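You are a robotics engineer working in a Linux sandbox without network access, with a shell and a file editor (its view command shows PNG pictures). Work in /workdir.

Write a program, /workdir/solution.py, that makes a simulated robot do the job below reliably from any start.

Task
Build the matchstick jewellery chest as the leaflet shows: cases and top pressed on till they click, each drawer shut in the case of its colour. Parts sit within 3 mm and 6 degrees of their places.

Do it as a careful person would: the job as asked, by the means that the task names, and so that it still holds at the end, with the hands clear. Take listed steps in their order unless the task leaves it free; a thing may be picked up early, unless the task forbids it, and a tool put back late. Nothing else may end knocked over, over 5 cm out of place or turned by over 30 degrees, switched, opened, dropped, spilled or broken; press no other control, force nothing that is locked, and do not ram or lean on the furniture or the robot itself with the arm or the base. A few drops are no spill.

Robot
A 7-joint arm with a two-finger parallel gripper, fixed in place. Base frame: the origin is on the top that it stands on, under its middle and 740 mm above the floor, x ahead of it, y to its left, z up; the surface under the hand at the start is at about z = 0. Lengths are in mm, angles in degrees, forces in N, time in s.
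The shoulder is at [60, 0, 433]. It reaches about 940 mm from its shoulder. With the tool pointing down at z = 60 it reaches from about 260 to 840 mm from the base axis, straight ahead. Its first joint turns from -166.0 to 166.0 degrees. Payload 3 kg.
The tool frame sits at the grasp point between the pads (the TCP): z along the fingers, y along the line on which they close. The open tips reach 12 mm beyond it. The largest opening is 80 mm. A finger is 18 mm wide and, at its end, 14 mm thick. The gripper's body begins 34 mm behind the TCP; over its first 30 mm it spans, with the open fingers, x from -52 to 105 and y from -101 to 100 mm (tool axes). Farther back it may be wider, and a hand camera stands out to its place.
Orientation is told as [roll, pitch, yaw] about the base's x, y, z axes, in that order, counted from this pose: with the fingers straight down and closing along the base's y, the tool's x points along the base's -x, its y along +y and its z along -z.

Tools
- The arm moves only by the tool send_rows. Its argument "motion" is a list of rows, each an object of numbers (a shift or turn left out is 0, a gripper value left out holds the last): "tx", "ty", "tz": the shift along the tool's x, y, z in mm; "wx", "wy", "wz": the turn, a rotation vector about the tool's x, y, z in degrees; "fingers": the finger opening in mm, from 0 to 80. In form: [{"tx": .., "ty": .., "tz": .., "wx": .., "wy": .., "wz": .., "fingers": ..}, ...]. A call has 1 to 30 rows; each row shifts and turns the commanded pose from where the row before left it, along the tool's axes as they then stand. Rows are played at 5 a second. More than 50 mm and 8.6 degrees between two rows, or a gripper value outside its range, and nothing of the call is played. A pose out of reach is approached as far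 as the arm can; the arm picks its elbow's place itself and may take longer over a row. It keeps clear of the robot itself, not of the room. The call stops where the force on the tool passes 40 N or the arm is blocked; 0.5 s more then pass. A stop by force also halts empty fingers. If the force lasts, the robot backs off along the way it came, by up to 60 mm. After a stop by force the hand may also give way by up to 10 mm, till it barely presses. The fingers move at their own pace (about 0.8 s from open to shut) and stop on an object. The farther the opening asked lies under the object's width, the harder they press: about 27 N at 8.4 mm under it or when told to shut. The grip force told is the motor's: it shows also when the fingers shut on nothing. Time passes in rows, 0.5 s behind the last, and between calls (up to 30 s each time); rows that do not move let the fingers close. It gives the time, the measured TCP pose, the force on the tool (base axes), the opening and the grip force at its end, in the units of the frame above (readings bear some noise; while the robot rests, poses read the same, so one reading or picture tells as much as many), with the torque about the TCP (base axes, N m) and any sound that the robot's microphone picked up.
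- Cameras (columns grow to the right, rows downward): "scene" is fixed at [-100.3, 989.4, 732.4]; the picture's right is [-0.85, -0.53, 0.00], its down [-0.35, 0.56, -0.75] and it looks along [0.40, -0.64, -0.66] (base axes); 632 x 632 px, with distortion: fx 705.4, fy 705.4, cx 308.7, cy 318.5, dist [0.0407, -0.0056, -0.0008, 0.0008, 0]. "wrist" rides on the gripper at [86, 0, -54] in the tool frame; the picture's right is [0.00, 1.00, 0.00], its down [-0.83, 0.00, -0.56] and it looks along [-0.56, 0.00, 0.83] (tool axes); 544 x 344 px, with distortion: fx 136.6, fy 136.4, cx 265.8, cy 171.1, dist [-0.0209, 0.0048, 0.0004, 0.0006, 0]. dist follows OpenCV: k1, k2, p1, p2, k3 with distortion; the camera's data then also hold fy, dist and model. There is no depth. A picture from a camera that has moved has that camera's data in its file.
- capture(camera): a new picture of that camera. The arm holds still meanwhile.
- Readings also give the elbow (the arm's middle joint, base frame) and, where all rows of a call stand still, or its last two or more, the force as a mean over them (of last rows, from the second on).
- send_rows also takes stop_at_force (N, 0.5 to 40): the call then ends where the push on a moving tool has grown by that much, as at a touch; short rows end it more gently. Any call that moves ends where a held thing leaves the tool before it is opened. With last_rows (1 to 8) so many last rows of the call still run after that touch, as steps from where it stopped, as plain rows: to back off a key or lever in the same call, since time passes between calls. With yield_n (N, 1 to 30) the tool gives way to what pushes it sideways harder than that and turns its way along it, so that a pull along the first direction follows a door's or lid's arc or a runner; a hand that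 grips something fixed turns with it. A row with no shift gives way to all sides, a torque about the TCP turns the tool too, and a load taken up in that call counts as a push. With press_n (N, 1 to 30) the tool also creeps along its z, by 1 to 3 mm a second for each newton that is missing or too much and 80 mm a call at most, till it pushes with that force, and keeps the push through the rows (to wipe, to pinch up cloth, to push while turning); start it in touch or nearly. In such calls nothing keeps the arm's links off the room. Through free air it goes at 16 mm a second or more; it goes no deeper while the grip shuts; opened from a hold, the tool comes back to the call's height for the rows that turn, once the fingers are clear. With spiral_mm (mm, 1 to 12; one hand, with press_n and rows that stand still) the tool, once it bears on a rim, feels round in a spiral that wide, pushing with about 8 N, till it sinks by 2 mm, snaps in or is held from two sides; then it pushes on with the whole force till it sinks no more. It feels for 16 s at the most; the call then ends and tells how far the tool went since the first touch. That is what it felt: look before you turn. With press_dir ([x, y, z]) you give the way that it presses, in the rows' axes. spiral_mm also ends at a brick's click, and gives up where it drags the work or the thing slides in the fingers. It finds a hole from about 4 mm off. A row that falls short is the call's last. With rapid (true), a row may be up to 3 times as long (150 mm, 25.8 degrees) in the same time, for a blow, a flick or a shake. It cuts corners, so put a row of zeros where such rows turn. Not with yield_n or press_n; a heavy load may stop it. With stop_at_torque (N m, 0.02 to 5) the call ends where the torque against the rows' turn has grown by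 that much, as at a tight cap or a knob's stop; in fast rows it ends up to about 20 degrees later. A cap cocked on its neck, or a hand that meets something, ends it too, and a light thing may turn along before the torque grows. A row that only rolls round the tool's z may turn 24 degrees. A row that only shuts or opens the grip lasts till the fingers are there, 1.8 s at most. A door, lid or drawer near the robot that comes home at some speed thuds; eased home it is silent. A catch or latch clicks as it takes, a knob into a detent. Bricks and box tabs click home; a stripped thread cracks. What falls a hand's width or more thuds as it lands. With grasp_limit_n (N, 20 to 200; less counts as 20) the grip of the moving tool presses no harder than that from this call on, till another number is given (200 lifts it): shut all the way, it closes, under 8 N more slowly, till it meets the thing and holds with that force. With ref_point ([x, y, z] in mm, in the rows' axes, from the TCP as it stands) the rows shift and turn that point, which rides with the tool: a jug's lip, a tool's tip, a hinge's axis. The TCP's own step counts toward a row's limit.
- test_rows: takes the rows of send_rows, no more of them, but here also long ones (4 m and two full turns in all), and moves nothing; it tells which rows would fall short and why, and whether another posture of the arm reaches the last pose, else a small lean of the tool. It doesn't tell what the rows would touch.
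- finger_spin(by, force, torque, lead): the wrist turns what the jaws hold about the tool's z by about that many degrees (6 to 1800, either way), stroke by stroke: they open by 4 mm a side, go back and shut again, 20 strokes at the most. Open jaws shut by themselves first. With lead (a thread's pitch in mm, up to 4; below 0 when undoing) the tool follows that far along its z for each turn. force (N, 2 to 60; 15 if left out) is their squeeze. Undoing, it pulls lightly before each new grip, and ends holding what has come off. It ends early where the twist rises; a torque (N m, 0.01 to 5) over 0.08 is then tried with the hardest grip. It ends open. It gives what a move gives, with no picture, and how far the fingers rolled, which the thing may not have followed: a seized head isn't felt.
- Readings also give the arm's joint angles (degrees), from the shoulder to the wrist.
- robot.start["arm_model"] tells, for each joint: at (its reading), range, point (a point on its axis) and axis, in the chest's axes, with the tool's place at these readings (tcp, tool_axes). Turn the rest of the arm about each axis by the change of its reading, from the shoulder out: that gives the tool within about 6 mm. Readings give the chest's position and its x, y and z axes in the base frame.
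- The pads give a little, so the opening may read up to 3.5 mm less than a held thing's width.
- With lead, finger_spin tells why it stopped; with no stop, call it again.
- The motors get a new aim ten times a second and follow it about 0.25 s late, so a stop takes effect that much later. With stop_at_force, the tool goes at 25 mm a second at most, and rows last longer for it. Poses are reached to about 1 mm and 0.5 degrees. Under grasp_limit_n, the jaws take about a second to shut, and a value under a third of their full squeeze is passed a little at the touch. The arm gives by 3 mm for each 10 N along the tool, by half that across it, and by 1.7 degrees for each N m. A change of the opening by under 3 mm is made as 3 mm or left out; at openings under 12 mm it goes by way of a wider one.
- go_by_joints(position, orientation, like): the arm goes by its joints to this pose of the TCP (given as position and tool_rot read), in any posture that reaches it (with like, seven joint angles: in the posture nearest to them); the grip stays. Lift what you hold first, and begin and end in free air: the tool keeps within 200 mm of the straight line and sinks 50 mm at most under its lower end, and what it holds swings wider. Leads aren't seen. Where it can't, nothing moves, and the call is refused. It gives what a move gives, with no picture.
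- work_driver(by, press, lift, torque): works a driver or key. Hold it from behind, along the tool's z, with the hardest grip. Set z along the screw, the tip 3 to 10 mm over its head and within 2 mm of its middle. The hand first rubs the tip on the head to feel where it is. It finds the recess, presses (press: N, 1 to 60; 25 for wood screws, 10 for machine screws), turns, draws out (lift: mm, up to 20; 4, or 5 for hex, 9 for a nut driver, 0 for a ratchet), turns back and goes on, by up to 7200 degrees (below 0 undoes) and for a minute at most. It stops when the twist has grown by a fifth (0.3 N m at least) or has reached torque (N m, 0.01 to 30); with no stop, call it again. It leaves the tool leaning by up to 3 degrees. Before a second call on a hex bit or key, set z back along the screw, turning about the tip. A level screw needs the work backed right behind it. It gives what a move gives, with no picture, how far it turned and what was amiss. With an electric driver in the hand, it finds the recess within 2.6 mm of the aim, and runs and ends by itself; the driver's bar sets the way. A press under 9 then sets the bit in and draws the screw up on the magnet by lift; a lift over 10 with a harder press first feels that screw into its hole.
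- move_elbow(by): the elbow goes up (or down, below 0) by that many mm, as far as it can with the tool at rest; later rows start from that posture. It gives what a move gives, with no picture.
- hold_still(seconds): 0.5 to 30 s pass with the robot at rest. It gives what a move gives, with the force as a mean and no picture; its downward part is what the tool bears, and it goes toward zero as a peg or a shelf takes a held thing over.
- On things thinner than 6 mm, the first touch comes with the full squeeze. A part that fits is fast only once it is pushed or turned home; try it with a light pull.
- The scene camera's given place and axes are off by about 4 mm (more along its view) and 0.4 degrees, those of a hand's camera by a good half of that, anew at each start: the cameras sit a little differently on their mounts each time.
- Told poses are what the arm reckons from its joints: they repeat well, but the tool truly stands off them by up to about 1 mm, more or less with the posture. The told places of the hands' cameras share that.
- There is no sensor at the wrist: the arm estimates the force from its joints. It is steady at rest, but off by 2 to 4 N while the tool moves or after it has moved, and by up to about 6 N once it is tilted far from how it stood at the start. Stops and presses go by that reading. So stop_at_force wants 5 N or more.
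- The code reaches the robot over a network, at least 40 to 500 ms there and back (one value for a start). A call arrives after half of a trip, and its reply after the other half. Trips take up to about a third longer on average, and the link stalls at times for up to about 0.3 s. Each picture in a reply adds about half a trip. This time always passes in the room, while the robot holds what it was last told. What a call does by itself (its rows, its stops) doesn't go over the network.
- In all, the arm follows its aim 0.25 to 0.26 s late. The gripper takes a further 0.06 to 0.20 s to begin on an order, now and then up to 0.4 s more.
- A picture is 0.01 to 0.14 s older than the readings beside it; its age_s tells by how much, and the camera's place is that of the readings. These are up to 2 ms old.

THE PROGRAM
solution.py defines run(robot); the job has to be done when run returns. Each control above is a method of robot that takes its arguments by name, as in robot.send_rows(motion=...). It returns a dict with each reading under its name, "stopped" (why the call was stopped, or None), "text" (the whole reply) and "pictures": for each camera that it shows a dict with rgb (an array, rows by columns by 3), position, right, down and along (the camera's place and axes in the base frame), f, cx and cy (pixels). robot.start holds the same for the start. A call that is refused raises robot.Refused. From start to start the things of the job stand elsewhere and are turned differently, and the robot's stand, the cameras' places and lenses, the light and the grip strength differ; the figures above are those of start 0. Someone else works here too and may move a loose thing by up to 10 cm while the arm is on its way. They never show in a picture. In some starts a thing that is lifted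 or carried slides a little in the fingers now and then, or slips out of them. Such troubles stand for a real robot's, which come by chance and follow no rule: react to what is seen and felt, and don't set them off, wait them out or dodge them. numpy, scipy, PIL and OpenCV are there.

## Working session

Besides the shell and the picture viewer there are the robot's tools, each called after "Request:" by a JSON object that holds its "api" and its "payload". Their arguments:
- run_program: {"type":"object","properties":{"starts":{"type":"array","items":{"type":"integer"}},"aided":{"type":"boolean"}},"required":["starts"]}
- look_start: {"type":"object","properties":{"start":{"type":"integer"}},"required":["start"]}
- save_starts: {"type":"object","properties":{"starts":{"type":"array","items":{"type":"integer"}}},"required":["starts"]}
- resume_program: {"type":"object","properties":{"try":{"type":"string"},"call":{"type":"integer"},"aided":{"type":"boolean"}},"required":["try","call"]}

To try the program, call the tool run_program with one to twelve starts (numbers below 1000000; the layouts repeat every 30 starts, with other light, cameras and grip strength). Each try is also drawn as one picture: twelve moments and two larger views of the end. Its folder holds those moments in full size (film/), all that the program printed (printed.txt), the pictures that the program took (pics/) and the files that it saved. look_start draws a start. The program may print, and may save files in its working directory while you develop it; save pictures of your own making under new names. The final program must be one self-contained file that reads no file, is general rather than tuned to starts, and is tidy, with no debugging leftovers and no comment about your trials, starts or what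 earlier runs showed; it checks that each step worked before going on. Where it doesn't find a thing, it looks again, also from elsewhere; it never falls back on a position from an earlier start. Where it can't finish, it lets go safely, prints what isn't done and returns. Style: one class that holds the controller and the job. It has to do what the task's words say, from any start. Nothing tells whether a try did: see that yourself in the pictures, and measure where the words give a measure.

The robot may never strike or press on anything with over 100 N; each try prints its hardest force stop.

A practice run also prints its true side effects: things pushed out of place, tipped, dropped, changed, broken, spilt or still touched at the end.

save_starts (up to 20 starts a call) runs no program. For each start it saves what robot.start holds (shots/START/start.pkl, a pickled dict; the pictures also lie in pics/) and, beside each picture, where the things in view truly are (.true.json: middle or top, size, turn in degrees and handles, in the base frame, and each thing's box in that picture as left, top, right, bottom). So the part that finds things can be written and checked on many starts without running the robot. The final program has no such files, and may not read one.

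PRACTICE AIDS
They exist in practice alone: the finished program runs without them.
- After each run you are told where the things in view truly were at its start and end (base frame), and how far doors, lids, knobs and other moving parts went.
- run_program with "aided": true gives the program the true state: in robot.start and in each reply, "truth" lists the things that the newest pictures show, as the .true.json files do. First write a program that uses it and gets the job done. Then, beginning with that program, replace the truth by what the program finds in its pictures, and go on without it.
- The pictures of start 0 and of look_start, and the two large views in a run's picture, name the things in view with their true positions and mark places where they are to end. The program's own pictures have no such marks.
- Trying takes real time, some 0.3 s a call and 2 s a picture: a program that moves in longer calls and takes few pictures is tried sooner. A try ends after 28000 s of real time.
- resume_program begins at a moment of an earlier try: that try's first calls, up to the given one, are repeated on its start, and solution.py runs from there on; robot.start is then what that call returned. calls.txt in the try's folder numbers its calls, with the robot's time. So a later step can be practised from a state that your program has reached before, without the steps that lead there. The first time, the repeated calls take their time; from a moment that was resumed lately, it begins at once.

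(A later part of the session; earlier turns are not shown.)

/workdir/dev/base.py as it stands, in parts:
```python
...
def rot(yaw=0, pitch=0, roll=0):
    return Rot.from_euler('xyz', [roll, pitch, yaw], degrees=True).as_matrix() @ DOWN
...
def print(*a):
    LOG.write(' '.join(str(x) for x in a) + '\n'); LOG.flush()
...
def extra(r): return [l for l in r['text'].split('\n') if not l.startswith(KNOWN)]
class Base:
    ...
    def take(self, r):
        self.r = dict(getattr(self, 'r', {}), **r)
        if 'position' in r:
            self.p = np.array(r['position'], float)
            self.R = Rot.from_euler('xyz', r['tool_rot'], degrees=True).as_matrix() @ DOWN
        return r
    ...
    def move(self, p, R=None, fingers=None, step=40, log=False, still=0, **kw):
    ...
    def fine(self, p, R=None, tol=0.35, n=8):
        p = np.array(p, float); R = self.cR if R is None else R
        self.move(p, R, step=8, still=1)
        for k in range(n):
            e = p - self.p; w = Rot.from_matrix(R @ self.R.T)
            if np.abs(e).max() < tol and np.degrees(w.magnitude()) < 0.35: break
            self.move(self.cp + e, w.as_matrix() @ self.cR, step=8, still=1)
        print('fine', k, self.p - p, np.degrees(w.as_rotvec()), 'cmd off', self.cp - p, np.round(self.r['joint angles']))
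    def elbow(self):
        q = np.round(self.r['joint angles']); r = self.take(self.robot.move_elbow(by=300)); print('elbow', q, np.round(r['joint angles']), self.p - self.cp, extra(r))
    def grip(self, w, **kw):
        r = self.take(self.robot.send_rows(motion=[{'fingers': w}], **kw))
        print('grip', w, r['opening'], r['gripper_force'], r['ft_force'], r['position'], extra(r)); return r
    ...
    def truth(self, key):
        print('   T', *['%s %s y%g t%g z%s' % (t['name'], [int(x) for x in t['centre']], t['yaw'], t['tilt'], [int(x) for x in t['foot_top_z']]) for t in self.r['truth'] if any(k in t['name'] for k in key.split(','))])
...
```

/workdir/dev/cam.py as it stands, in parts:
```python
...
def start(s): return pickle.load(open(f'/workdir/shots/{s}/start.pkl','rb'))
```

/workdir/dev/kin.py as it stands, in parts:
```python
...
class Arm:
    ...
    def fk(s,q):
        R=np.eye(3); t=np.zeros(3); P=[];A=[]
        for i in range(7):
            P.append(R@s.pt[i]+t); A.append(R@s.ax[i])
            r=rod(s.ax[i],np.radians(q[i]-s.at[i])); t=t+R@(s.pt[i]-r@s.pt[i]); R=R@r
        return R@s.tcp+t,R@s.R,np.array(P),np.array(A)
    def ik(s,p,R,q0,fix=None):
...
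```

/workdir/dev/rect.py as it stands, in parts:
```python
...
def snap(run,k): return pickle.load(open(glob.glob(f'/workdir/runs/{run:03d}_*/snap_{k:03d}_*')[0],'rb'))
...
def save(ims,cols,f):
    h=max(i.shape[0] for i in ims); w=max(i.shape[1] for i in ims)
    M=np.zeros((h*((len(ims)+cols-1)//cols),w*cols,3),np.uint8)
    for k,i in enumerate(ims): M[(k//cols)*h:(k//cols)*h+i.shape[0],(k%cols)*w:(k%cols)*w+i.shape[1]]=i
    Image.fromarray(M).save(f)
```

```bash
cd /workdir; cat dev/cam.py dev/rect.py dev/mont.py dev/kin.py; cat shots/10/pics/*scene.true.json | head -c 5000; ls shots/10 shots/10/pics
```

```text
import numpy as np, cv2, pickle, json
def proj(c, P):
    P=np.asarray(P,float); M=np.array([c['right'],c['down'],c['along']])
    q=(P-c['position'])@M.T; x=q[...,0]/q[...,2]; y=q[...,1]/q[...,2]
    k1,k2,p1,p2,k3=c['dist']; r2=x*x+y*y; g=1+k1*r2+k2*r2**2+k3*r2**3
    xd=x*g+2*p1*x*y+p2*(r2+2*x*x); yd=y*g+p1*(r2+2*y*y)+2*p2*x*y
    return np.stack([c['f']*xd+c['cx'],c['fy']*yd+c['cy']],-1)
def ray(c,px):
    K=np.array([[c['f'],0,c['cx']],[0,c['fy'],c['cy']],[0,0,1]])
    n=cv2.undistortPoints(np.array(px,float).reshape(-1,1,2),K,np.array(c['dist'])).reshape(-1,2)
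    return np.c_[n,np.ones(len(n))]@np.array([c['right'],c['down'],c['along']])
def onz(c,px,z):
    d=ray(c,px); return c['position']+d*((z-c['position'][2])/d[:,2])[:,None]
def ortho(c,x0,x1,y0,y1,z,res):
    xs=np.arange(x0,x1,res); ys=np.arange(y0,y1,res)
    X,Y=np.meshgrid(xs,ys,indexing='ij')
    uv=proj(c,np.stack([X,Y,np.full_like(X,z)],-1)).astype(np.float32)
    return cv2.remap(c['rgb'],uv[...,0],uv[...,1],cv2.INTER_CUBIC)
def start(s): return pickle.load(open(f'/workdir/shots/{s}/start.pkl','rb'))
import sys; sys.path.insert(0,'/workdir/dev')
from cam import *
import glob
from PIL import Image
from scipy.spatial.transform import Rotation as Rot
def snap(run,k): return pickle.load(open(glob.glob(f'/workdir/runs/{run:03d}_*/snap_{k:03d}_*')[0],'rb'))
def plane(c,o,a,b,ra,rb,S=6,gain=1.5,grid=10):
    xs=np.arange(ra[0],ra[1],1/S); ys=np.arange(rb[0],rb[1],1/S)
    Y,X=np.meshgrid(ys,xs,indexing='ij')
    uv=proj(c,o+X[...,None]*a+Y[...,None]*b).astype(np.float32)
    im=cv2.remap(c['rgb'],uv[...,0],uv[...,1],cv2.INTER_CUBIC)
    im=np.clip(255*(im/255.*gain)**0.75,0,255).astype(np.uint8)
    ov=im.copy()
    for v in range(-200,200,grid):
        if rb[0]<=v<rb[1]: y=int((v-rb[0])*S); cv2.line(ov,(0,y),(3000,y),(255,0,255),1); cv2.putText(im,'%d'%v,(0,y-2),0,0.4,(255,255,0)); cv2.putText(ov,'%d'%v,(0,y-2),0,0.4,(255,255,0))
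        if ra[0]<=v<ra[1]: x=int((v-ra[0])*S); cv2.line(ov,(x,0),(x,3000),(255,0,255),1); cv2.putText(im,'%d'%v,(x,12),0,0.4,(255,255,0)); cv2.putText(ov,'%d'%v,(x,12),0,0.4,(255,255,0))
    return (0.6*im+0.4*ov).astype(np.uint8)
def save(ims,cols,f):
    h=max(i.shape[0] for i in ims); w=max(i.shape[1] for i in ims)
    M=np.zeros((h*((len(ims)+cols-1)//cols),w*cols,3),np.uint8)
    for k,i in enumerate(ims): M[(k//cols)*h:(k//cols)*h+i.shape[0],(k%cols)*w:(k%cols)*w+i.shape[1]]=i
    Image.fromarray(M).save(f)
import sys
from PIL import Image, ImageDraw
def mont(files, out, cols=2, scale=1.0, crop=None):
    ims=[Image.open(f).convert('RGB') for f in files]
    if crop: ims=[i.crop(crop) for i in ims]
    ims=[i.resize((int(i.width*scale),int(i.height*scale)),Image.LANCZOS) for i in ims]
    w=max(i.width for i in ims); h=max(i.height for i in ims)
    M=Image.new('RGB',(w*cols,h*((len(ims)+cols-1)//cols)))
    for k,i in enumerate(ims):
        ImageDraw.Draw(i).text((2,2),files[k].split('/')[-1],fill=(255,0,255))
        M.paste(i,((k%cols)*w,(k//cols)*h))
    M.save(out)
if __name__=='__main__':
    out,cols,scale,crop=sys.argv[1:5]
    mont(sys.argv[5:],out,int(cols),float(scale),None if crop=='-' else tuple(map(int,crop.split(','))))
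import numpy as np, pickle
from scipy.spatial.transform import Rotation as Rot
DOWN = np.diag([-1.0, 1.0, -1.0])
def rot(yaw=0, pitch=0, roll=0):
    return Rot.from_euler('xyz', [roll, pitch, yaw], degrees=True).as_matrix() @ DOWN
def rod(a,t):
    K=np.array([[0,-a[2],a[1]],[a[2],0,-a[0]],[-a[1],a[0],0]]); return np.eye(3)+np.sin(t)*K+(1-np.cos(t))*K@K
class Arm:
    def __init__(s,st):
        m=st['arm_model']; o=np.array(st['chest position'])
        s.at=np.array(m['at']); s.rng=np.array(m['range']); s.pt=np.array(m['point'])+o; s.ax=np.array(m['axis']); s.ax/=np.linalg.norm(s.ax,axis=1)[:,None]
        s.tcp=np.array(m['tcp'])+o; s.R=np.array(m['tool_axes']).T
    def fk(s,q):
        R=np.eye(3); t=np.zeros(3); P=[];A=[]
        for i in range(7):
            P.append(R@s.pt[i]+t); A.append(R@s.ax[i])
            r=rod(s.ax[i],np.radians(q[i]-s.at[i])); t=t+R@(s.pt[i]-r@s.pt[i]); R=R@r
        return R@s.tcp+t,R@s.R,np.array(P),np.array(A)
    def ik(s,p,R,q0,fix=None):
        q=np.array(q0,float)
        for it in range(60):
            a,Ra,P,A=s.fk(q)
            e=np.r_[p-a,200*Rot.from_matrix(R@Ra.T).as_rotvec()]
            if np.linalg.norm(e)<.05: return q
            J=np.r_[np.cross(A,a-P).T,200*A.T]
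            if fix is not None: J[:,fix]=0
            d=np.degrees(J.T@np.linalg.solve(J@J.T+25*np.eye(6),e)); q+=d*min(1,20/np.abs(d).max())
        return None
{"time_s": 0.0, "things": [{"name": "red little drawer", "centre": [278.0, 180.0, 36.0], "size": [46.0, 66.0, 19.0], "yaw": -90.0, "tilt": 0, "foot_top_z": [27.0, 46.0], "box": [318, 292, 369, 323]}, {"name": "green little drawer", "centre": [178.0, 280.0, 36.0], "size": [46.0, 66.0, 19.0], "yaw": -90.0, "tilt": 0, "foot_top_z": [27.0, 46.0], "box": [355, 333, 414, 370]}, {"name": "blue little drawer", "centre": [178.0, 180.0, 36.0], "size": [46.0, 66.0, 19.0], "yaw": -90.0, "tilt": 0, "foot_top_z": [27.0, 46.0], "box": [385, 305, 439, 337]}, {"name": "yellow little drawer", "centre": [278.0, 280.0, 36.0], "size": [46.0, 66.0, 19.0], "yaw": -90.0, "tilt": 0, "foot_top_z": [27.0, 46.0], "box": [284, 318, 340, 353]}, {"name": "little mirror", "centre": [379.0, 425.0, 60.0], "size": [56.0, 6.0, 66.0], "yaw": -90.0, "tilt": 0, "foot_top_z": [27.0, 93.0], "box": [168, 317, 202, 379]}, {"name": "ring cone", "centre": [375.0, 175.0, 45.0], "size": [17.0, 17.0, 35.0], "yaw": -90.0, "tilt": 0, "foot_top_z": [27.0, 62.0], "box": [280, 277, 292, 302]}, {"name": "ring cone", "centre": [375.0, 120.0, 45.0], "size": [17.0, 17.0, 35.0], "yaw": -90.0, "tilt": 0, "foot_top_z": [27.0, 62.0], "box": [297, 265, 309, 288]}, {"name": "red drawer case", "centre": [187.0, 705.0, 44.0], "size": [58.0, 58.0, 34.0], "yaw": -90.0, "tilt": 0, "foot_top_z": [27.0, 61.0], "box": [140, 514, 240, 607]}, {"name": "green drawer case", "centre": [317.0, 585.0, 44.0], "size": [58.0, 58.0, 34.0], "yaw": -90.0, "tilt": 0, "foot_top_z": [27.0, 61.0], "box": [107, 412, 190, 480]}, {"name": "blue drawer case", "centre": [187.0, 585.0, 44.0], "size": [58.0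, 58.0, 34.0], "yaw": -90.0, "tilt": 0, "foot_top_z": [27.0, 61.0], "box": [220, 443, 303, 518]}, {"name": "yellow drawer case", "centre": [317.0, 705.0, 44.0], "size": [58.0, 58.0, 34.0], "yaw": -90.0, "tilt": 0, "foot_top_z": [27.0, 61.0], "box": [17, 474, 117, 557]}, {"name": "chest top", "centre": [375.0, 265.0, 40.0], "size": [84.0, 58.0, 25.0], "yaw": -90.0, "tilt": 0, "foot_top_z": [27.0, 52.0], "box": [221, 299, 289, 341]}, {"name": "chest foot", "centre": [237.0, 425.0, 36.0], "size": [104.0, 90.0, 18.0], "yaw": -90.0, "tilt": 0, "foot_top_z": [27.0, 45.0], "box": [234, 363, 347, 434]}, {"name": "drawer work board", "centre": [267.0, 425.0, 19.0], "size": [680.0, 300.0, 37.0], "yaw": -90.0, "tilt": 0, "foot_top_z": [0.0, 37.0], "box": [-17, 274, 477, 645]}, {"name": "jewellery chest leaflet", "centre": [545.0, 338.0, 133.0], "size": [420.0, 193.0, 265.0], "yaw": -91.0, "tilt": 0, "foot_top_z": [0.0, 265.0], "box": [-17, 112, 259, 430]}]}shots/10:
pics
start.pkl

shots/10/pics:
000_scene.json
000_scene.png
000_scene.true.json
000_wrist.json
000_wrist.png
000_wrist.true.json
```

View /workdir/start0/pics/000_scene.png

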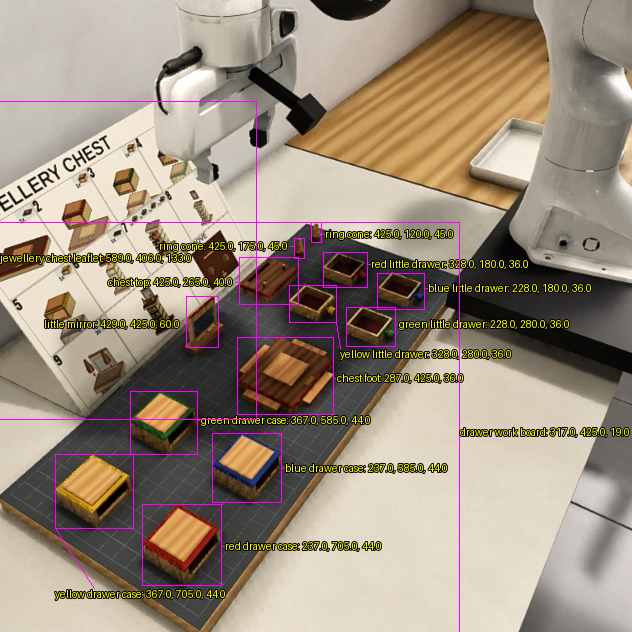

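Request:
{"api": "resume_program", "payload": {"try": "runs/011_start10", "call": 344, "aided": true}}

```text
start 10: the program ran to its end; ended at 389 s after 22 calls; force stops 0; side effects: none; picture: runs/012_start10/film.png
truly, at the start (base frame, mm): red little drawer middle [278.0, 180.0, 36.0], turned -90.0 degrees; green little drawer middle [178.0, 280.0, 36.0], turned -90.0 degrees; blue little drawer middle [178.0, 180.0, 36.0], turned -90.0 degrees; yellow little drawer middle [278.0, 280.0, 36.0], turned -90.0 degrees; little mirror middle [379.0, 425.0, 60.0], turned -90.0 degrees; ring cone middle [375.0, 175.0, 45.0], turned -90.0 degrees; ring cone middle [375.0, 120.0, 45.0], turned -90.0 degrees; red drawer case middle [187.0, 705.0, 44.0], turned -90.0 degrees; green drawer case middle [317.0, 585.0, 44.0], turned -90.0 degrees; blue drawer case middle [187.0, 585.0, 44.0], turned -90.0 degrees; yellow drawer case middle [317.0, 705.0, 44.0], turned -90.0 degrees; chest top middle [375.0, 265.0, 40.0], turned -90.0 degrees; chest foot middle [237.0, 425.0, 36.0], turned -90.0 degrees; drawer work board middle [267.0, 425.0, 19.0], turned -90.0 degrees; jewellery chest leaflet middle [545.0, 338.0, 133.0], turned -91.0 degrees
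truly, at the end (base frame, mm): red little drawer middle [229.0, 426.0, 58.0], turned -90.0 degrees; green little drawer middle [229.0, 426.0, 88.0], turned -90.0 degrees; blue little drawer middle [178.0, 180.0, 36.0], turned -90.0 degrees; yellow little drawer middle [278.0, 280.0, 36.0], turned -90.0 degrees; little mirror middle [379.0, 425.0, 60.0], turned -90.0 degrees; ring cone middle [375.0, 175.0, 45.0], turned -90.0 degrees; ring cone middle [375.0, 120.0, 45.0], turned -90.0 degrees; red drawer case middle [237.0, 426.0, 58.0], turned -90.0 degrees; green drawer case middle [237.0, 426.0, 88.0], turned -90.0 degrees; blue drawer case middle [237.0, 426.0, 118.0], turned -90.0 degrees; yellow drawer case middle [237.0, 426.0, 148.0], turned -90.0 degrees; chest top middle [237.0, 426.0, 174.0], turned -90.0 degrees; drawer work board middle [267.0, 425.0, 19.0], turned -90.0 degrees; chest foot middle [237.0, 426.0, 36.0], turned -90.0 degrees; jewellery chest leaflet middle [545.0, 338.0, 133.0], turned -91.0 degrees
```

```bash
cd /workdir; cat runs/012_start10/log.txt; tail -5 runs/011_start10/log.txt; ls runs/012_start10; tail -25 runs/012_start10/calls.txt
```

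```text
60 [196.  181.   59.8] [-1.7, 1.1, -2.1]
55 [193.6 181.   55.3] [-1.6, 1.0, -2.2]
50 [191.2 180.7  50.4] [-1.5, 0.9, -2.2]
47 [190.1 180.3  47.6] [-1.0, 1.1, -2.7]
45 [189.  180.7  45.4] [-0.6, 1.2, -2.6]
44 [188.8 180.7  44.5] [-0.1, 1.3, -2.2]
43 [188.7 180.8  43.5] [0.5, 1.4, -1.9]
42 [187.8 180.3  42.4] [0.4, 1.5, -1.8]
41 [187.2 180.7  41.9] [1.0, 1.8, 1.0]
40 [187.2 180.7  41.9] [0.2, 2.4, 3.0]
elbow [ 53.  16.   0. 132.   0.  33.  53.] [ 53.  16.   0. 132.   0.  33.  53.] [-0.3 -0.1  1.7] ['out of reach, approached as far as the arm can: row 1']
[-51.   -1.1  85.2] [-1.3, -0.9, -0.1]
   T green little drawer [232, 426, 91] y-90 t4 z[79, 103] chest top [244, 426, 176] y-90 t3 z[162, 190] chest foot [238, 426, 38] y-90 t3 z[27, 49]
   T green little drawer [229, 426, 88] y-90 t0 z[78, 97] chest top [237, 426, 174] y-90 t0 z[162, 187] chest foot [237, 426, 36] y-90 t0 z[27, 45]
elbow [ 62.  24. -22. 141.  37.  44.   7.] [ 40.  21.  -3. 142.  26.  39.  15.] [ 1.9 -1.1 -2.3] ['out of reach, approached as far as the arm can: row 1']
move [188.  180.   43.5] err [ 1.2  0.3 -1.4] [-0.09  0.   -0.16] F [-0.1, 1.2, -1.3] op 65.7 q [ 30.  34.  20. 160.  58.   9. -10.] t 365.1 stopped in row 6: the force on the tool passed its limit at 50 N (the readings are from after the stop); the commanded pose is now the measured one ['stops so far: 1, the hardest at 50 N', 'stopped in row 6: the force on the tool passed its limit at 50 N (the readings are from after the stop); the commanded pose is now the measured one']
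calls.txt
film
film.png
log.txt
pics
printed.txt
snap_000_wrist_premirror.pkl
solution.py
342 361.4 s test_rows
343 363.1 s send_rows
344 363.2 s capture
345 364.1 s send_rows
346 367.1 s send_rows
347 368.5 s send_rows
348 369.9 s send_rows
349 371.4 s send_rows
350 372.6 s send_rows
351 373.8 s send_rows
352 375.0 s send_rows
353 376.2 s send_rows
354 377.5 s send_rows
355 378.7 s send_rows
356 380.6 s send_rows
357 380.8 s test_rows
358 382.4 s send_rows
359 382.5 s test_rows
360 384.6 s send_rows
361 384.7 s test_rows
362 386.5 s send_rows
363 387.4 s move_elbow
364 387.6 s test_rows
365 388.8 s send_rows
366 388.9 s capture
```

View /workdir/runs/012_start10/film.png

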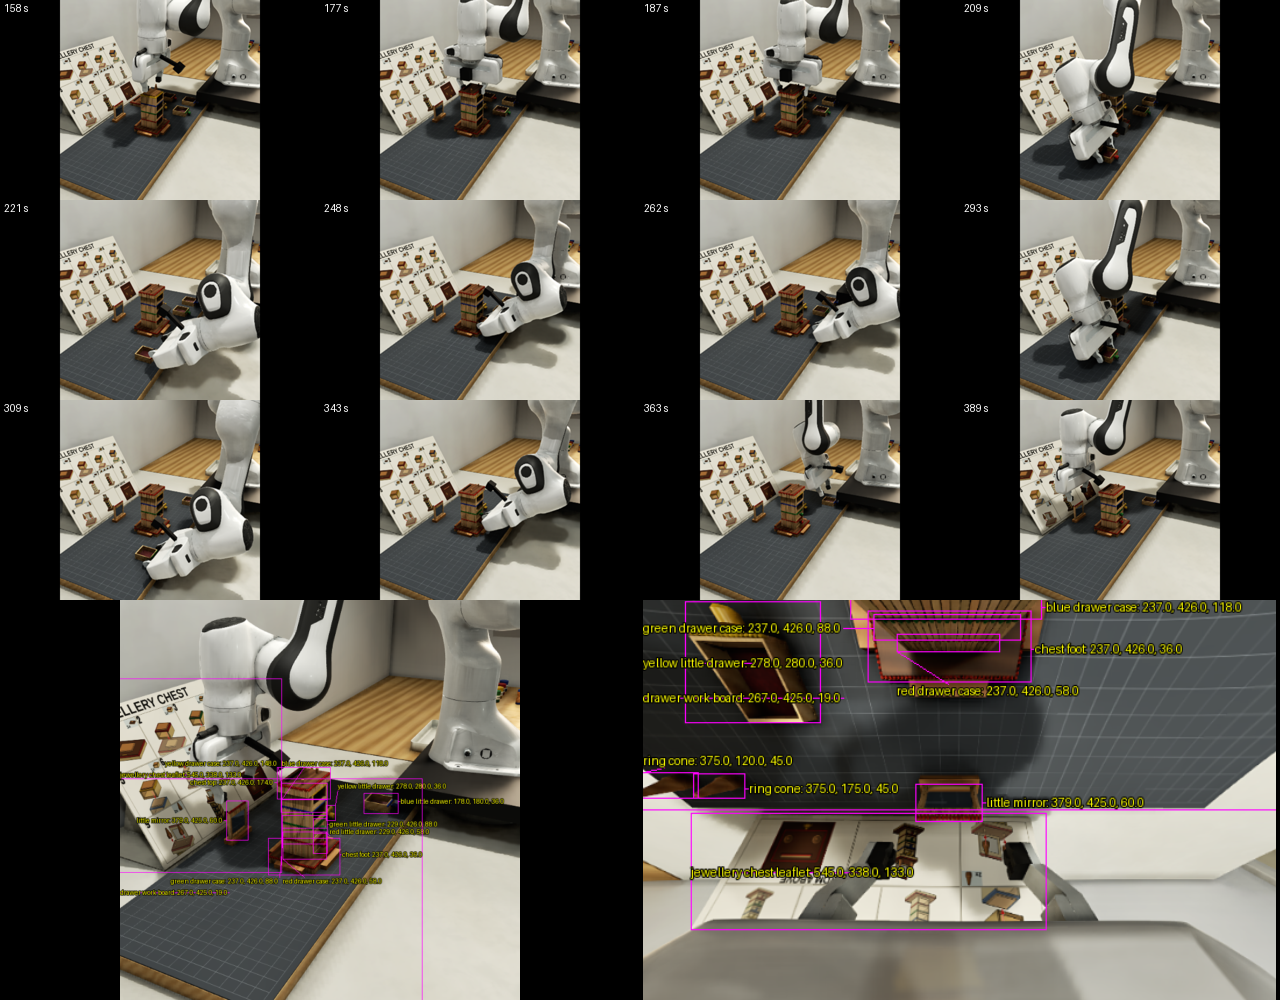

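```bash
cd /workdir; cat > tmp/a.py <<'E'
import sys; sys.path.insert(0,'/workdir/dev')
from rect import *
ims=[]
for k in (19,21,24,27,29,31):
    s=snap(9,k); c=s['pictures']['wrist']; print(k,s['tag'],s['p'],Rot.from_matrix(s['R']@np.diag([-1,1,-1.])).as_euler('xyz',degrees=True).round())
    im=c['rgb'][:300,100:440]; ims.append(cv2.resize(im,None,fx=1.6,fy=1.6,interpolation=cv2.INTER_CUBIC))
save(ims,3,'tmp/a.png')
E
python3 tmp/a.py
```

```text
19 top [ 314.4 -360.3   75.4] [  0.   0. -90.]
21 top [ 373.8 -325.2  110.7] [ 0.  0. -0.]
24 cone [ 223.9 -344.8   84.7] [  0.   0. -90.]
27 mirror [ 474.  -330.2  115.4] [  0.  -0. -90.]
29 mirror [ 473.5 -299.7  114.7] [  0.   0. -90.]
31 leaflet [ 474.  -337.9  190.5] [ -0. -20. -90.]
```

View /workdir/tmp/a.png

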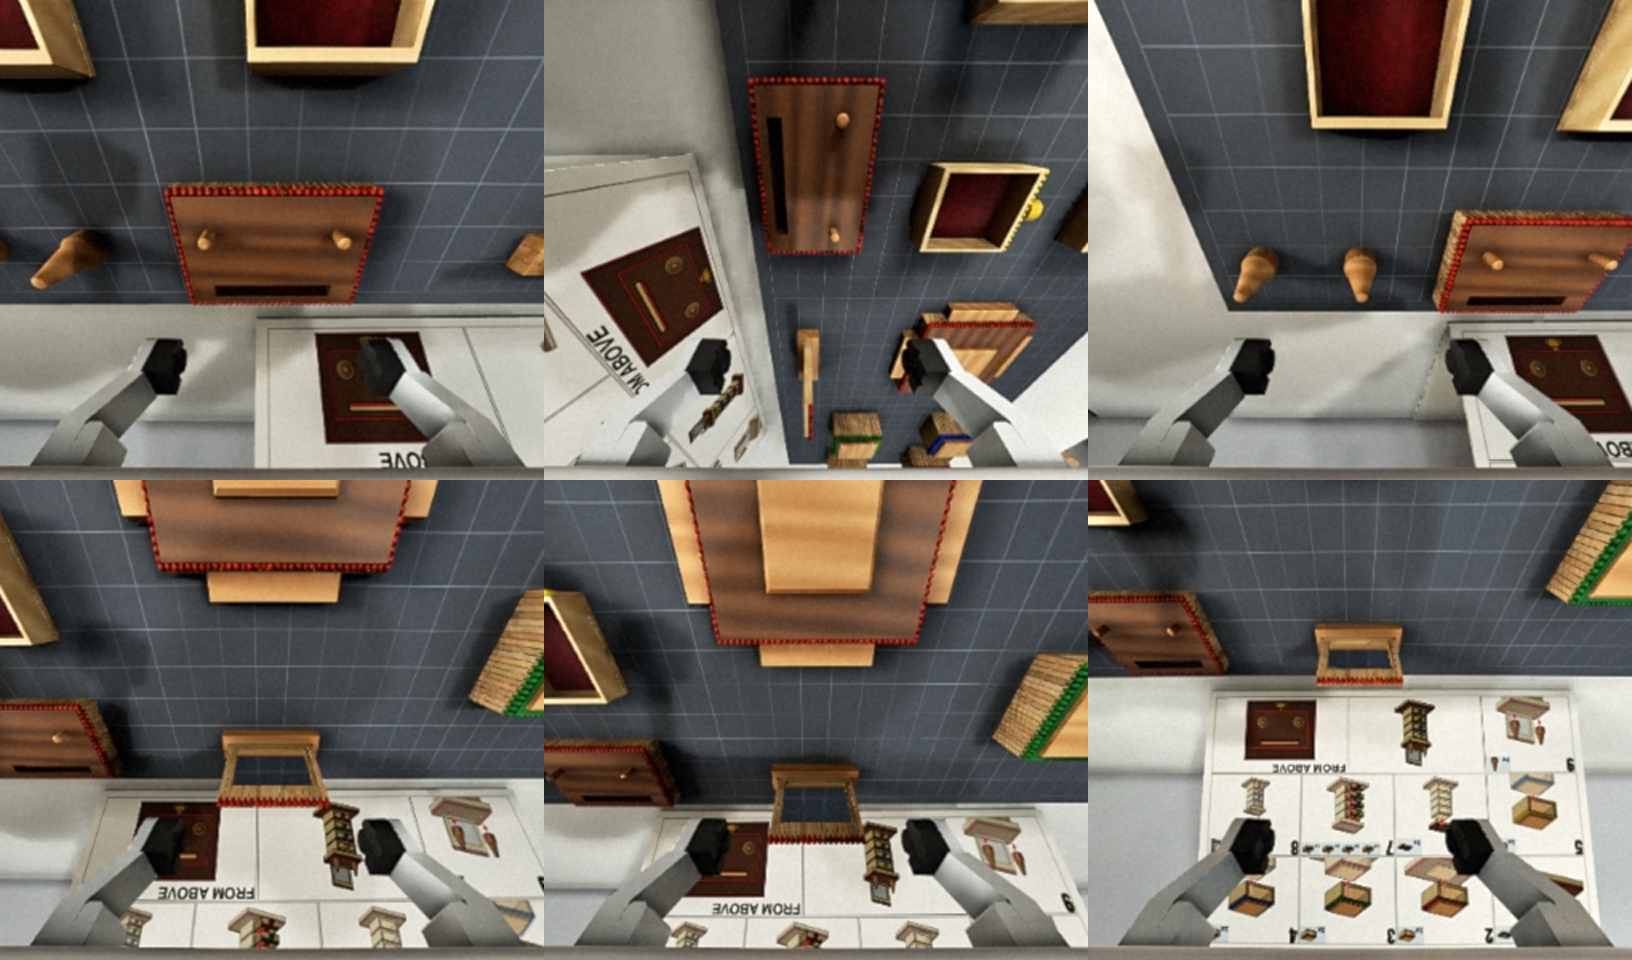

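```bash
cd /workdir; cat > dev/e8.py <<'E'
def run(robot):
    b = Base(robot)
    F = np.array([237., 425.6, 0])
    b.take(robot.send_rows(motion=[{}]))
    b.cp, b.cR = b.p.copy(), b.R.copy()
    b.move(F + [142, -.6, 200], rot(0)); b.move(F + [142, -.6, 200], rot(90), fingers=30)
    b.move(F + [142, -.6, 120], rot(90)); b.snap(tag='premirror')
    b.fine(F + [142, -.6, 92], rot(90)); b.snap(tag='atmirror')
    b.grip(0, grasp_limit_n=20); b.snap(tag='gripmirror')
    for i in range(5):
        r = b.move(b.cp + [0,0,3], still=2, step=3); print(b.p - F, r['ft_force'])
    b.move(F + [142, -.6, 130], rot(90)); b.snap(tag='heldmirror'); b.truth('mirror')
    b.move(F + [142, 0, 270], rot(90))
    b.move(F + [19.5, 0, 270], rot(90))
    b.fine(F + [19.5, 0, 246], rot(90)); b.snap(tag='overslot'); b.truth('mirror,top')
    for i in range(14):
        r = b.move(b.cp - [0,0,2], still=2, step=3); print(b.p - F, r['ft_force'], extra(r))
        if 'snap' in r['text'] or r['ft_force'][2] > 22: break
    b.snap(tag='inslot'); b.truth('mirror,top')
    b.move(b.p + [0,0,0.3], step=3)
    b.grip(30)
    b.move(F + [19.5, 0, 290], rot(90)); b.snap(tag='mirrordone'); b.truth('mirror,top')
    for (v, pv) in ((-250, 27), (-305, -27)):
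        Rc = rot(0, -10)
        b.move(F + [120, -200, 280], Rc, fingers=40); b.elbow()
        b.move(F + [138, v - .6, 90], Rc); b.snap(tag='precone')
        b.move(F + [138, v - .6, 60], Rc, step=15); b.snap(tag='precone')
        b.fine(F + [138, v - .6, 43.5], Rc); b.snap(tag='atcone')
        b.grip(0); b.snap(tag='gripcone'); h = b.p[2] - 27
        b.move(F + [138, v, 90], Rc); b.snap(tag='heldcone'); b.truth('cone')
        b.move(F + [100, -200, 280], Rc)
        b.move(F + [-12, pv, 290], Rc)
        b.move(F + [-12, pv, 215], Rc); b.snap(tag='overpeg')
        b.fine(F + [-12, pv, 175.5 + 11 + 3 + h], Rc); b.snap(tag='overpeg'); b.truth('cone')
        for i in range(12):
            r = b.move(b.cp - [0,0,2], still=2, step=3); print(b.p - F, r['ft_force'], extra(r))
            if 'snap' in r['text'] or r['ft_force'][2] > 15: break
        b.snap(tag='onpeg'); b.snap('scene', tag='onpeg'); b.truth('cone,mirror,top')
        b.move(b.p + [0,0,0.3], step=3)
        b.grip(36)
        b.move(F + [-12, pv, 290], Rc); b.snap(tag='conedone'); b.truth('cone,mirror,top')
E
cat dev/base.py dev/e8.py > solution.py
```

```text
(no output)
```

Request:
{"api": "resume_program", "payload": {"try": "runs/012_start10", "call": 366, "aided": true}}

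```text
start 10: the program ran to its end; ended at 545 s after 166 calls; force stops 0; side effects: none; picture: runs/013_start10/film.png
truly, at the start (base frame, mm): red little drawer middle [278.0, 180.0, 36.0], turned -90.0 degrees; green little drawer middle [178.0, 280.0, 36.0], turned -90.0 degrees; blue little drawer middle [178.0, 180.0, 36.0], turned -90.0 degrees; yellow little drawer middle [278.0, 280.0, 36.0], turned -90.0 degrees; little mirror middle [379.0, 425.0, 60.0], turned -90.0 degrees; ring cone middle [375.0, 175.0, 45.0], turned -90.0 degrees; ring cone middle [375.0, 120.0, 45.0], turned -90.0 degrees; red drawer case middle [187.0, 705.0, 44.0], turned -90.0 degrees; green drawer case middle [317.0, 585.0, 44.0], turned -90.0 degrees; blue drawer case middle [187.0, 585.0, 44.0], turned -90.0 degrees; yellow drawer case middle [317.0, 705.0, 44.0], turned -90.0 degrees; chest top middle [375.0, 265.0, 40.0], turned -90.0 degrees; chest foot middle [237.0, 425.0, 36.0], turned -90.0 degrees; drawer work board middle [267.0, 425.0, 19.0], turned -90.0 degrees; jewellery chest leaflet middle [545.0, 338.0, 133.0], turned -91.0 degrees
truly, at the end (base frame, mm): red little drawer middle [228.0, 426.0, 58.0], turned -90.0 degrees; green little drawer middle [228.0, 426.0, 88.0], turned -90.0 degrees; blue little drawer middle [178.0, 180.0, 36.0], turned -90.0 degrees; yellow little drawer middle [278.0, 280.0, 36.0], turned -90.0 degrees; little mirror middle [256.0, 426.0, 202.0], turned -90.0 degrees; ring cone middle [226.0, 452.0, 194.0], turned -90.0 degrees; ring cone middle [226.0, 399.0, 194.0], turned -90.0 degrees; red drawer case middle [237.0, 426.0, 58.0], turned -90.0 degrees; green drawer case middle [237.0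, 426.0, 88.0], turned -90.0 degrees; blue drawer case middle [237.0, 426.0, 118.0], turned -90.0 degrees; yellow drawer case middle [237.0, 426.0, 148.0], turned -90.0 degrees; chest top middle [237.0, 426.0, 174.0], turned -90.0 degrees; chest foot middle [237.0, 426.0, 36.0], turned -90.0 degrees; drawer work board middle [267.0, 425.0, 19.0], turned -90.0 degrees; jewellery chest leaflet middle [545.0, 338.0, 133.0], turned -91.0 degrees
```

```bash
cd /workdir; cat runs/013_start10/log.txt
```

```text
fine 3 [-0.2  0.   0.1] [-0.2 -0.1  0.1] cmd off [0.1 0.2 0.6] [ 42.  36.   9. 127. -17.  18. -24.]
grip 0 5.6 18.0 [-0.2, 2.1, -2.2] [379.0, 425.2, 92.3] []
[141.7  -0.8  95.1] [-0.5, 1.7, -2.0]
[141.6  -0.8  98. ] [-0.9, 1.5, -1.1]
[141.9  -0.7 100.7] [0.4, 1.2, -1.0]
[141.6  -0.8 104.2] [0.8, 1.5, -1.5]
[142.   -0.6 107.3] [1.1, 1.5, -1.8]
   T little mirror [379, 425, 97] y-90 t0 z[64, 130]
fine 6 [0.2 0.1 0.1] [-0.  -0.1  0.1] cmd off [-0.4 -0.7  0.3] [ 41.   6.  23. 143.  -4.  31. -22.]
   T little mirror [256, 425, 214] y-90 t0 z[181, 247] chest top [237, 426, 174] y-90 t0 z[162, 187]
[ 19.8  -0.2 243.9] [0.0, 0.8, -2.5] []
[ 19.7  -0.1 242.4] [0.2, 0.5, -2.4] []
[ 19.8   0.1 240.4] [0.3, -0.1, -2.5] []
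[ 19.6   0.  238.4] [0.3, 0.0, -2.1] []
[ 19.9  -0.1 235.8] [0.5, -0.3, -1.9] []
[ 19.9  -0.2 234.1] [0.3, -0.1, -1.5] []
[ 20.    0.3 233.8] [0.6, -0.6, 2.4] []
[ 20.1  -0.1 233.7] [0.8, 0.0, 5.5] []
[ 20.1   0.6 233.7] [0.8, -2.3, 10.5] []
[ 20.8   0.6 233.3] [-0.4, -2.9, 14.6] []
[ 20.7   1.  231. ] [-0.7, -2.7, 15.8] []
[ 20.4   1.1 228.9] [0.0, -1.8, 15.9] []
[ 20.4   1.3 228.7] [-0.3, -3.2, 20.4] []
[ 20.6   1.5 228.7] [-0.8, -5.1, 26.0] []
   T little mirror [257, 426, 201] y-90 t1 z[168, 234] chest top [238, 426, 174] y-90 t1 z[161, 187]
grip 30 29.7 0.1 [-0.1, -0.9, -0.9] [258.5, 427.4, 229.0] []
   T little mirror [257, 426, 202] y-90 t0 z[169, 235] chest top [238, 426, 174] y-90 t0 z[162, 187]
elbow [ 18. -18.  23. 165.   1.  23.  40.] [ 18. -18.  23. 165.   1.  23.  40.] [0.2 1.1 0. ] ['out of reach, approached as far as the arm can: row 1']
fine 7 [0.2 0.3 0. ] [ 0.  -0.2  0. ] cmd off [ 0.5 -0.2  0. ] [ -35.   52.   44.  145. -118.   36.  113.]
grip 0 16.5 17.5 [-0.8, -0.3, 0.5] [374.9, 175.1, 43.4] []
   T ring cone [375, 176, 91] y-90 t0 z[74, 109] ring cone [375, 120, 45] y-90 t0 z[27, 62]
fine 7 [ 0.2 -0.4  0.1] [0.1  0.2  0.02] cmd off [-0.4 -0.3 -0.7] [ 10.  26.  58. 138. -58.  38. 114.]
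   T ring cone [225, 452, 207] y-90 t0 z[190, 225] ring cone [375, 120, 45] y-90 t0 z[27, 62]
[-11.7  26.7 204.1] [-0.5, 1.1, -1.6] []
[-11.9  26.9 201.8] [-0.7, 0.6, -0.7] []
[-12.1  27.1 200.7] [-0.1, 0.8, 2.1] []
[-12.3  26.8 197.7] [-0.1, 0.8, -0.3] []
[-12.1  26.9 195.8] [-0.4, 0.5, -0.6] []
[-12.2  26.8 193.8] [0.2, -0.1, -0.3] []
[-11.9  27.  193.2] [0.4, -0.2, 3.4] []
[-12.4  27.2 192.3] [0.8, -0.7, 5.8] []
[-11.9  28.  191.3] [2.1, -2.0, 9.0] []
[-12.1  27.6 189.7] [1.4, -2.3, 12.4] []
[-12.2  27.7 189.6] [1.5, -3.5, 17.1] []
   T little mirror [255, 427, 201] y-90 t1 z[168, 235] ring cone [225, 453, 194] y-90 t1 z[176, 211] ring cone [375, 120, 45] y-90 t0 z[27, 62] chest top [236, 426, 174] y-90 t1 z[161, 187]
grip 36 36.3 0.0 [-0.3, -0.4, -0.6] [224.9, 453.0, 190.1] []
   T little mirror [256, 426, 202] y-90 t0 z[169, 235] ring cone [226, 453, 194] y-90 t0 z[177, 212] ring cone [375, 120, 45] y-90 t0 z[27, 62] chest top [237, 426, 174] y-90 t0 z[162, 187]
elbow [-79.  40. 109. 160. -65.  48.  84.] [-105.   21.  137.  163.  -40.   30.   68.] [-0.3 -0.1 -0.1] ['out of reach, approached as far as the arm can: row 1']
fine 4 [0.1 0.1 0. ] [-0.1   0.1  -0.02] cmd off [ 0.9  0.4 -0.2] [-130.  -45.  151.  157.  -31.  -32.   58.]
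grip 0 16.5 17.1 [1.5, -1.1, -0.2] [375.0, 120.3, 43.2] []
   T ring cone [226, 453, 194] y-90 t0 z[177, 212] ring cone [374, 120, 92] y-90 t0 z[75, 110]
fine 7 [-0.2  0.  -0.2] [-0.1  -0.4  -0.02] cmd off [-0.   0.5 -0.3] [-69.  -9. 139. 152. -12.  18.  81.]
   T ring cone [226, 453, 194] y-90 t0 z[177, 212] ring cone [225, 399, 207] y-90 t0 z[189, 225]
[-11.9 -26.7 203.9] [-0.1, -0.8, -2.2] []
[-12.1 -26.6 202.4] [0.3, -1.3, -1.4] []
[-12.1 -26.8 200.2] [1.4, -1.6, 0.6] []
[-12.  -27.  197.3] [2.1, -1.3, -1.5] []
[-11.9 -26.7 195.5] [1.9, -0.7, -1.7] []
[-12.  -26.9 193.1] [1.8, -0.9, -1.5] []
[-11.9 -26.9 192.3] [1.1, -1.3, 1.0] []
[-11.9 -26.7 192.1] [0.6, -3.2, 7.6] []
[-11.9 -26.6 190.4] [0.6, -3.8, 8.3] []
[-12.2 -26.4 189.9] [0.8, -4.5, 11.2] []
[-12.3 -26.4 189.8] [0.7, -6.7, 17.4] []
   T little mirror [255, 426, 201] y-90 t0 z[168, 234] ring cone [225, 453, 194] y-90 t0 z[176, 211] ring cone [225, 399, 194] y-90 t0 z[176, 211] chest top [236, 426, 174] y-90 t0 z[161, 187]
grip 36 36.3 0.0 [0.9, -0.4, -0.9] [224.1, 398.6, 190.3] []
   T little mirror [256, 426, 202] y-90 t0 z[168, 235] ring cone [226, 452, 194] y-90 t0 z[177, 212] ring cone [226, 399, 194] y-90 t0 z[177, 212] chest top [237, 426, 174] y-90 t0 z[162, 187]
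```

```bash
cd /workdir; cat > tmp/a.py <<'E'
import sys; sys.path.insert(0,'/workdir/dev')
from kin import *
from cam import start
np.set_printoptions(suppress=True,precision=1,linewidth=200)
st=start(0); A=Arm(st)
print(A.rng.T); p,R,P,ax=A.fk(A.at); print(p); print((P-p)@R); print(ax@R)
print(P[1],P[3],np.linalg.norm(P[3]-P[1]),np.linalg.norm(P[5]-P[3]))
for r in (200,250,300,350,400,450,600,750):
  out=[]
  for z in (45,90,130,170,220,280,330):
    q=A.ik(np.array([60+r,0,z]),rot(0),[0,10,0,140,0,30,0],fix=2)
    out.append('%4.0f:%s'%(np.hypot(r,z+210-433), '  -  ' if q is None else '%3.0f/%3.0f/%3.0f'%(q[1],q[3],q[5])))
  print(r,*out)
print([k for k in st]); print(st['text'][:1500])
E
python3 tmp/a.py; grep -h TEST runs/*/log.txt | head -5
```

```text
[[-164.  -99. -164.    6. -164.  -33. -209.]
 [ 164.   99.  164.  174.  164.  179.  119.]]
[340.4 435.3 358.7]
[[ 280.2 -435.5  -74.9]
 [ 280.2 -435.5  -74.9]
 [ 279.9 -435.3 -390.9]
 [ 235.3 -365.9 -390.9]
 [  47.5  -74.  -207. ]
 [  47.5  -74.  -207. ]
 [   0.     0.  -100. ]]
[[-0.   0.  -1. ]
 [ 0.8  0.5 -0. ]
 [-0.   0.  -1. ]
 [ 0.8  0.5 -0. ]
 [-0.4  0.6  0.6]
 [ 0.8  0.5 -0. ]
 [ 0.   0.   1. ]]
[ 60.1  -0.2 433.2] [104.8  69.2 749.2] 326.6044243423534 392.7841264613427
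200  268: 43/174/-37  240: 28/180/-28  221: 11/186/-16  207:-11/190/  1  200:-40/192/ 28  208:-64/190/ 54  227:-72/185/ 67
250  307: 38/169/-26  283: 24/174/-18  267: 10/178/ -9  256: -5/181/  4  250:-24/183/ 21  256:-43/181/ 41  272:-52/178/ 55
300  349: 35/162/-18  328: 24/167/-11  314: 12/170/ -3  305:  0/173/  7  300:-14/174/ 20  305:-29/173/ 36  319:-38/170/ 48
350  393: 35/155/-10  374: 25/159/ -4  362: 15/162/  3  354:  5/164/ 10  350: -6/165/ 21  355:-18/164/ 34  366:-26/162/ 45
400  438: 36/147/ -3  422: 27/151/  2  411: 19/154/  8  403: 10/155/ 14  400:  1/156/ 23  404:-10/156/ 34  414:-17/153/ 43
450  484: 38/139/  3  469: 30/142/  8  460: 23/145/ 13  453: 15/146/ 18  450:  7/147/ 26  454: -2/146/ 35  463: -8/144/ 44
600  626: 49/109/ 22  615: 43/112/ 25  607: 37/114/ 28  602: 32/116/ 32  600: 26/117/ 38  603: 20/116/ 44  609: 15/114/ 51
750  771: 71/ 62/ 47  762: 65/ 67/ 48  756: 60/ 70/ 50  752: 55/ 72/ 53  750: 50/ 73/ 56  752: 46/ 72/ 62  758: 43/ 70/ 67
['stopped', 'text', 'time_s', 'position', 'tool_rot', 'ft_force', 'torque', 'opening', 'gripper_force', 'joint angles', 'elbow', 'chest position', 'chest axes', 'pictures', 'arm_model']
time_s: 0.0
position: [340.2, 435.5, 358.5]
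tool_rot: [0.0, 0.0, 0.0]
ft_force: [0.0, 0.0, 0.0]
torque: [0.0, 0.0, 0.0]
opening: 79.9
gripper_force: 0.1
joint angles: [56.7, 0.0, 0.5, 130.0, 0.0, 50.0, 57.3]
elbow: [104.8, 69.2, 748.9]
chest position: [0.1, -0.2, 433.2]
chest axes: [[1.0, 0.0, 0.0], [0.0, 1.0, 0.0], [0.0, 0.0, 1.0]]
```

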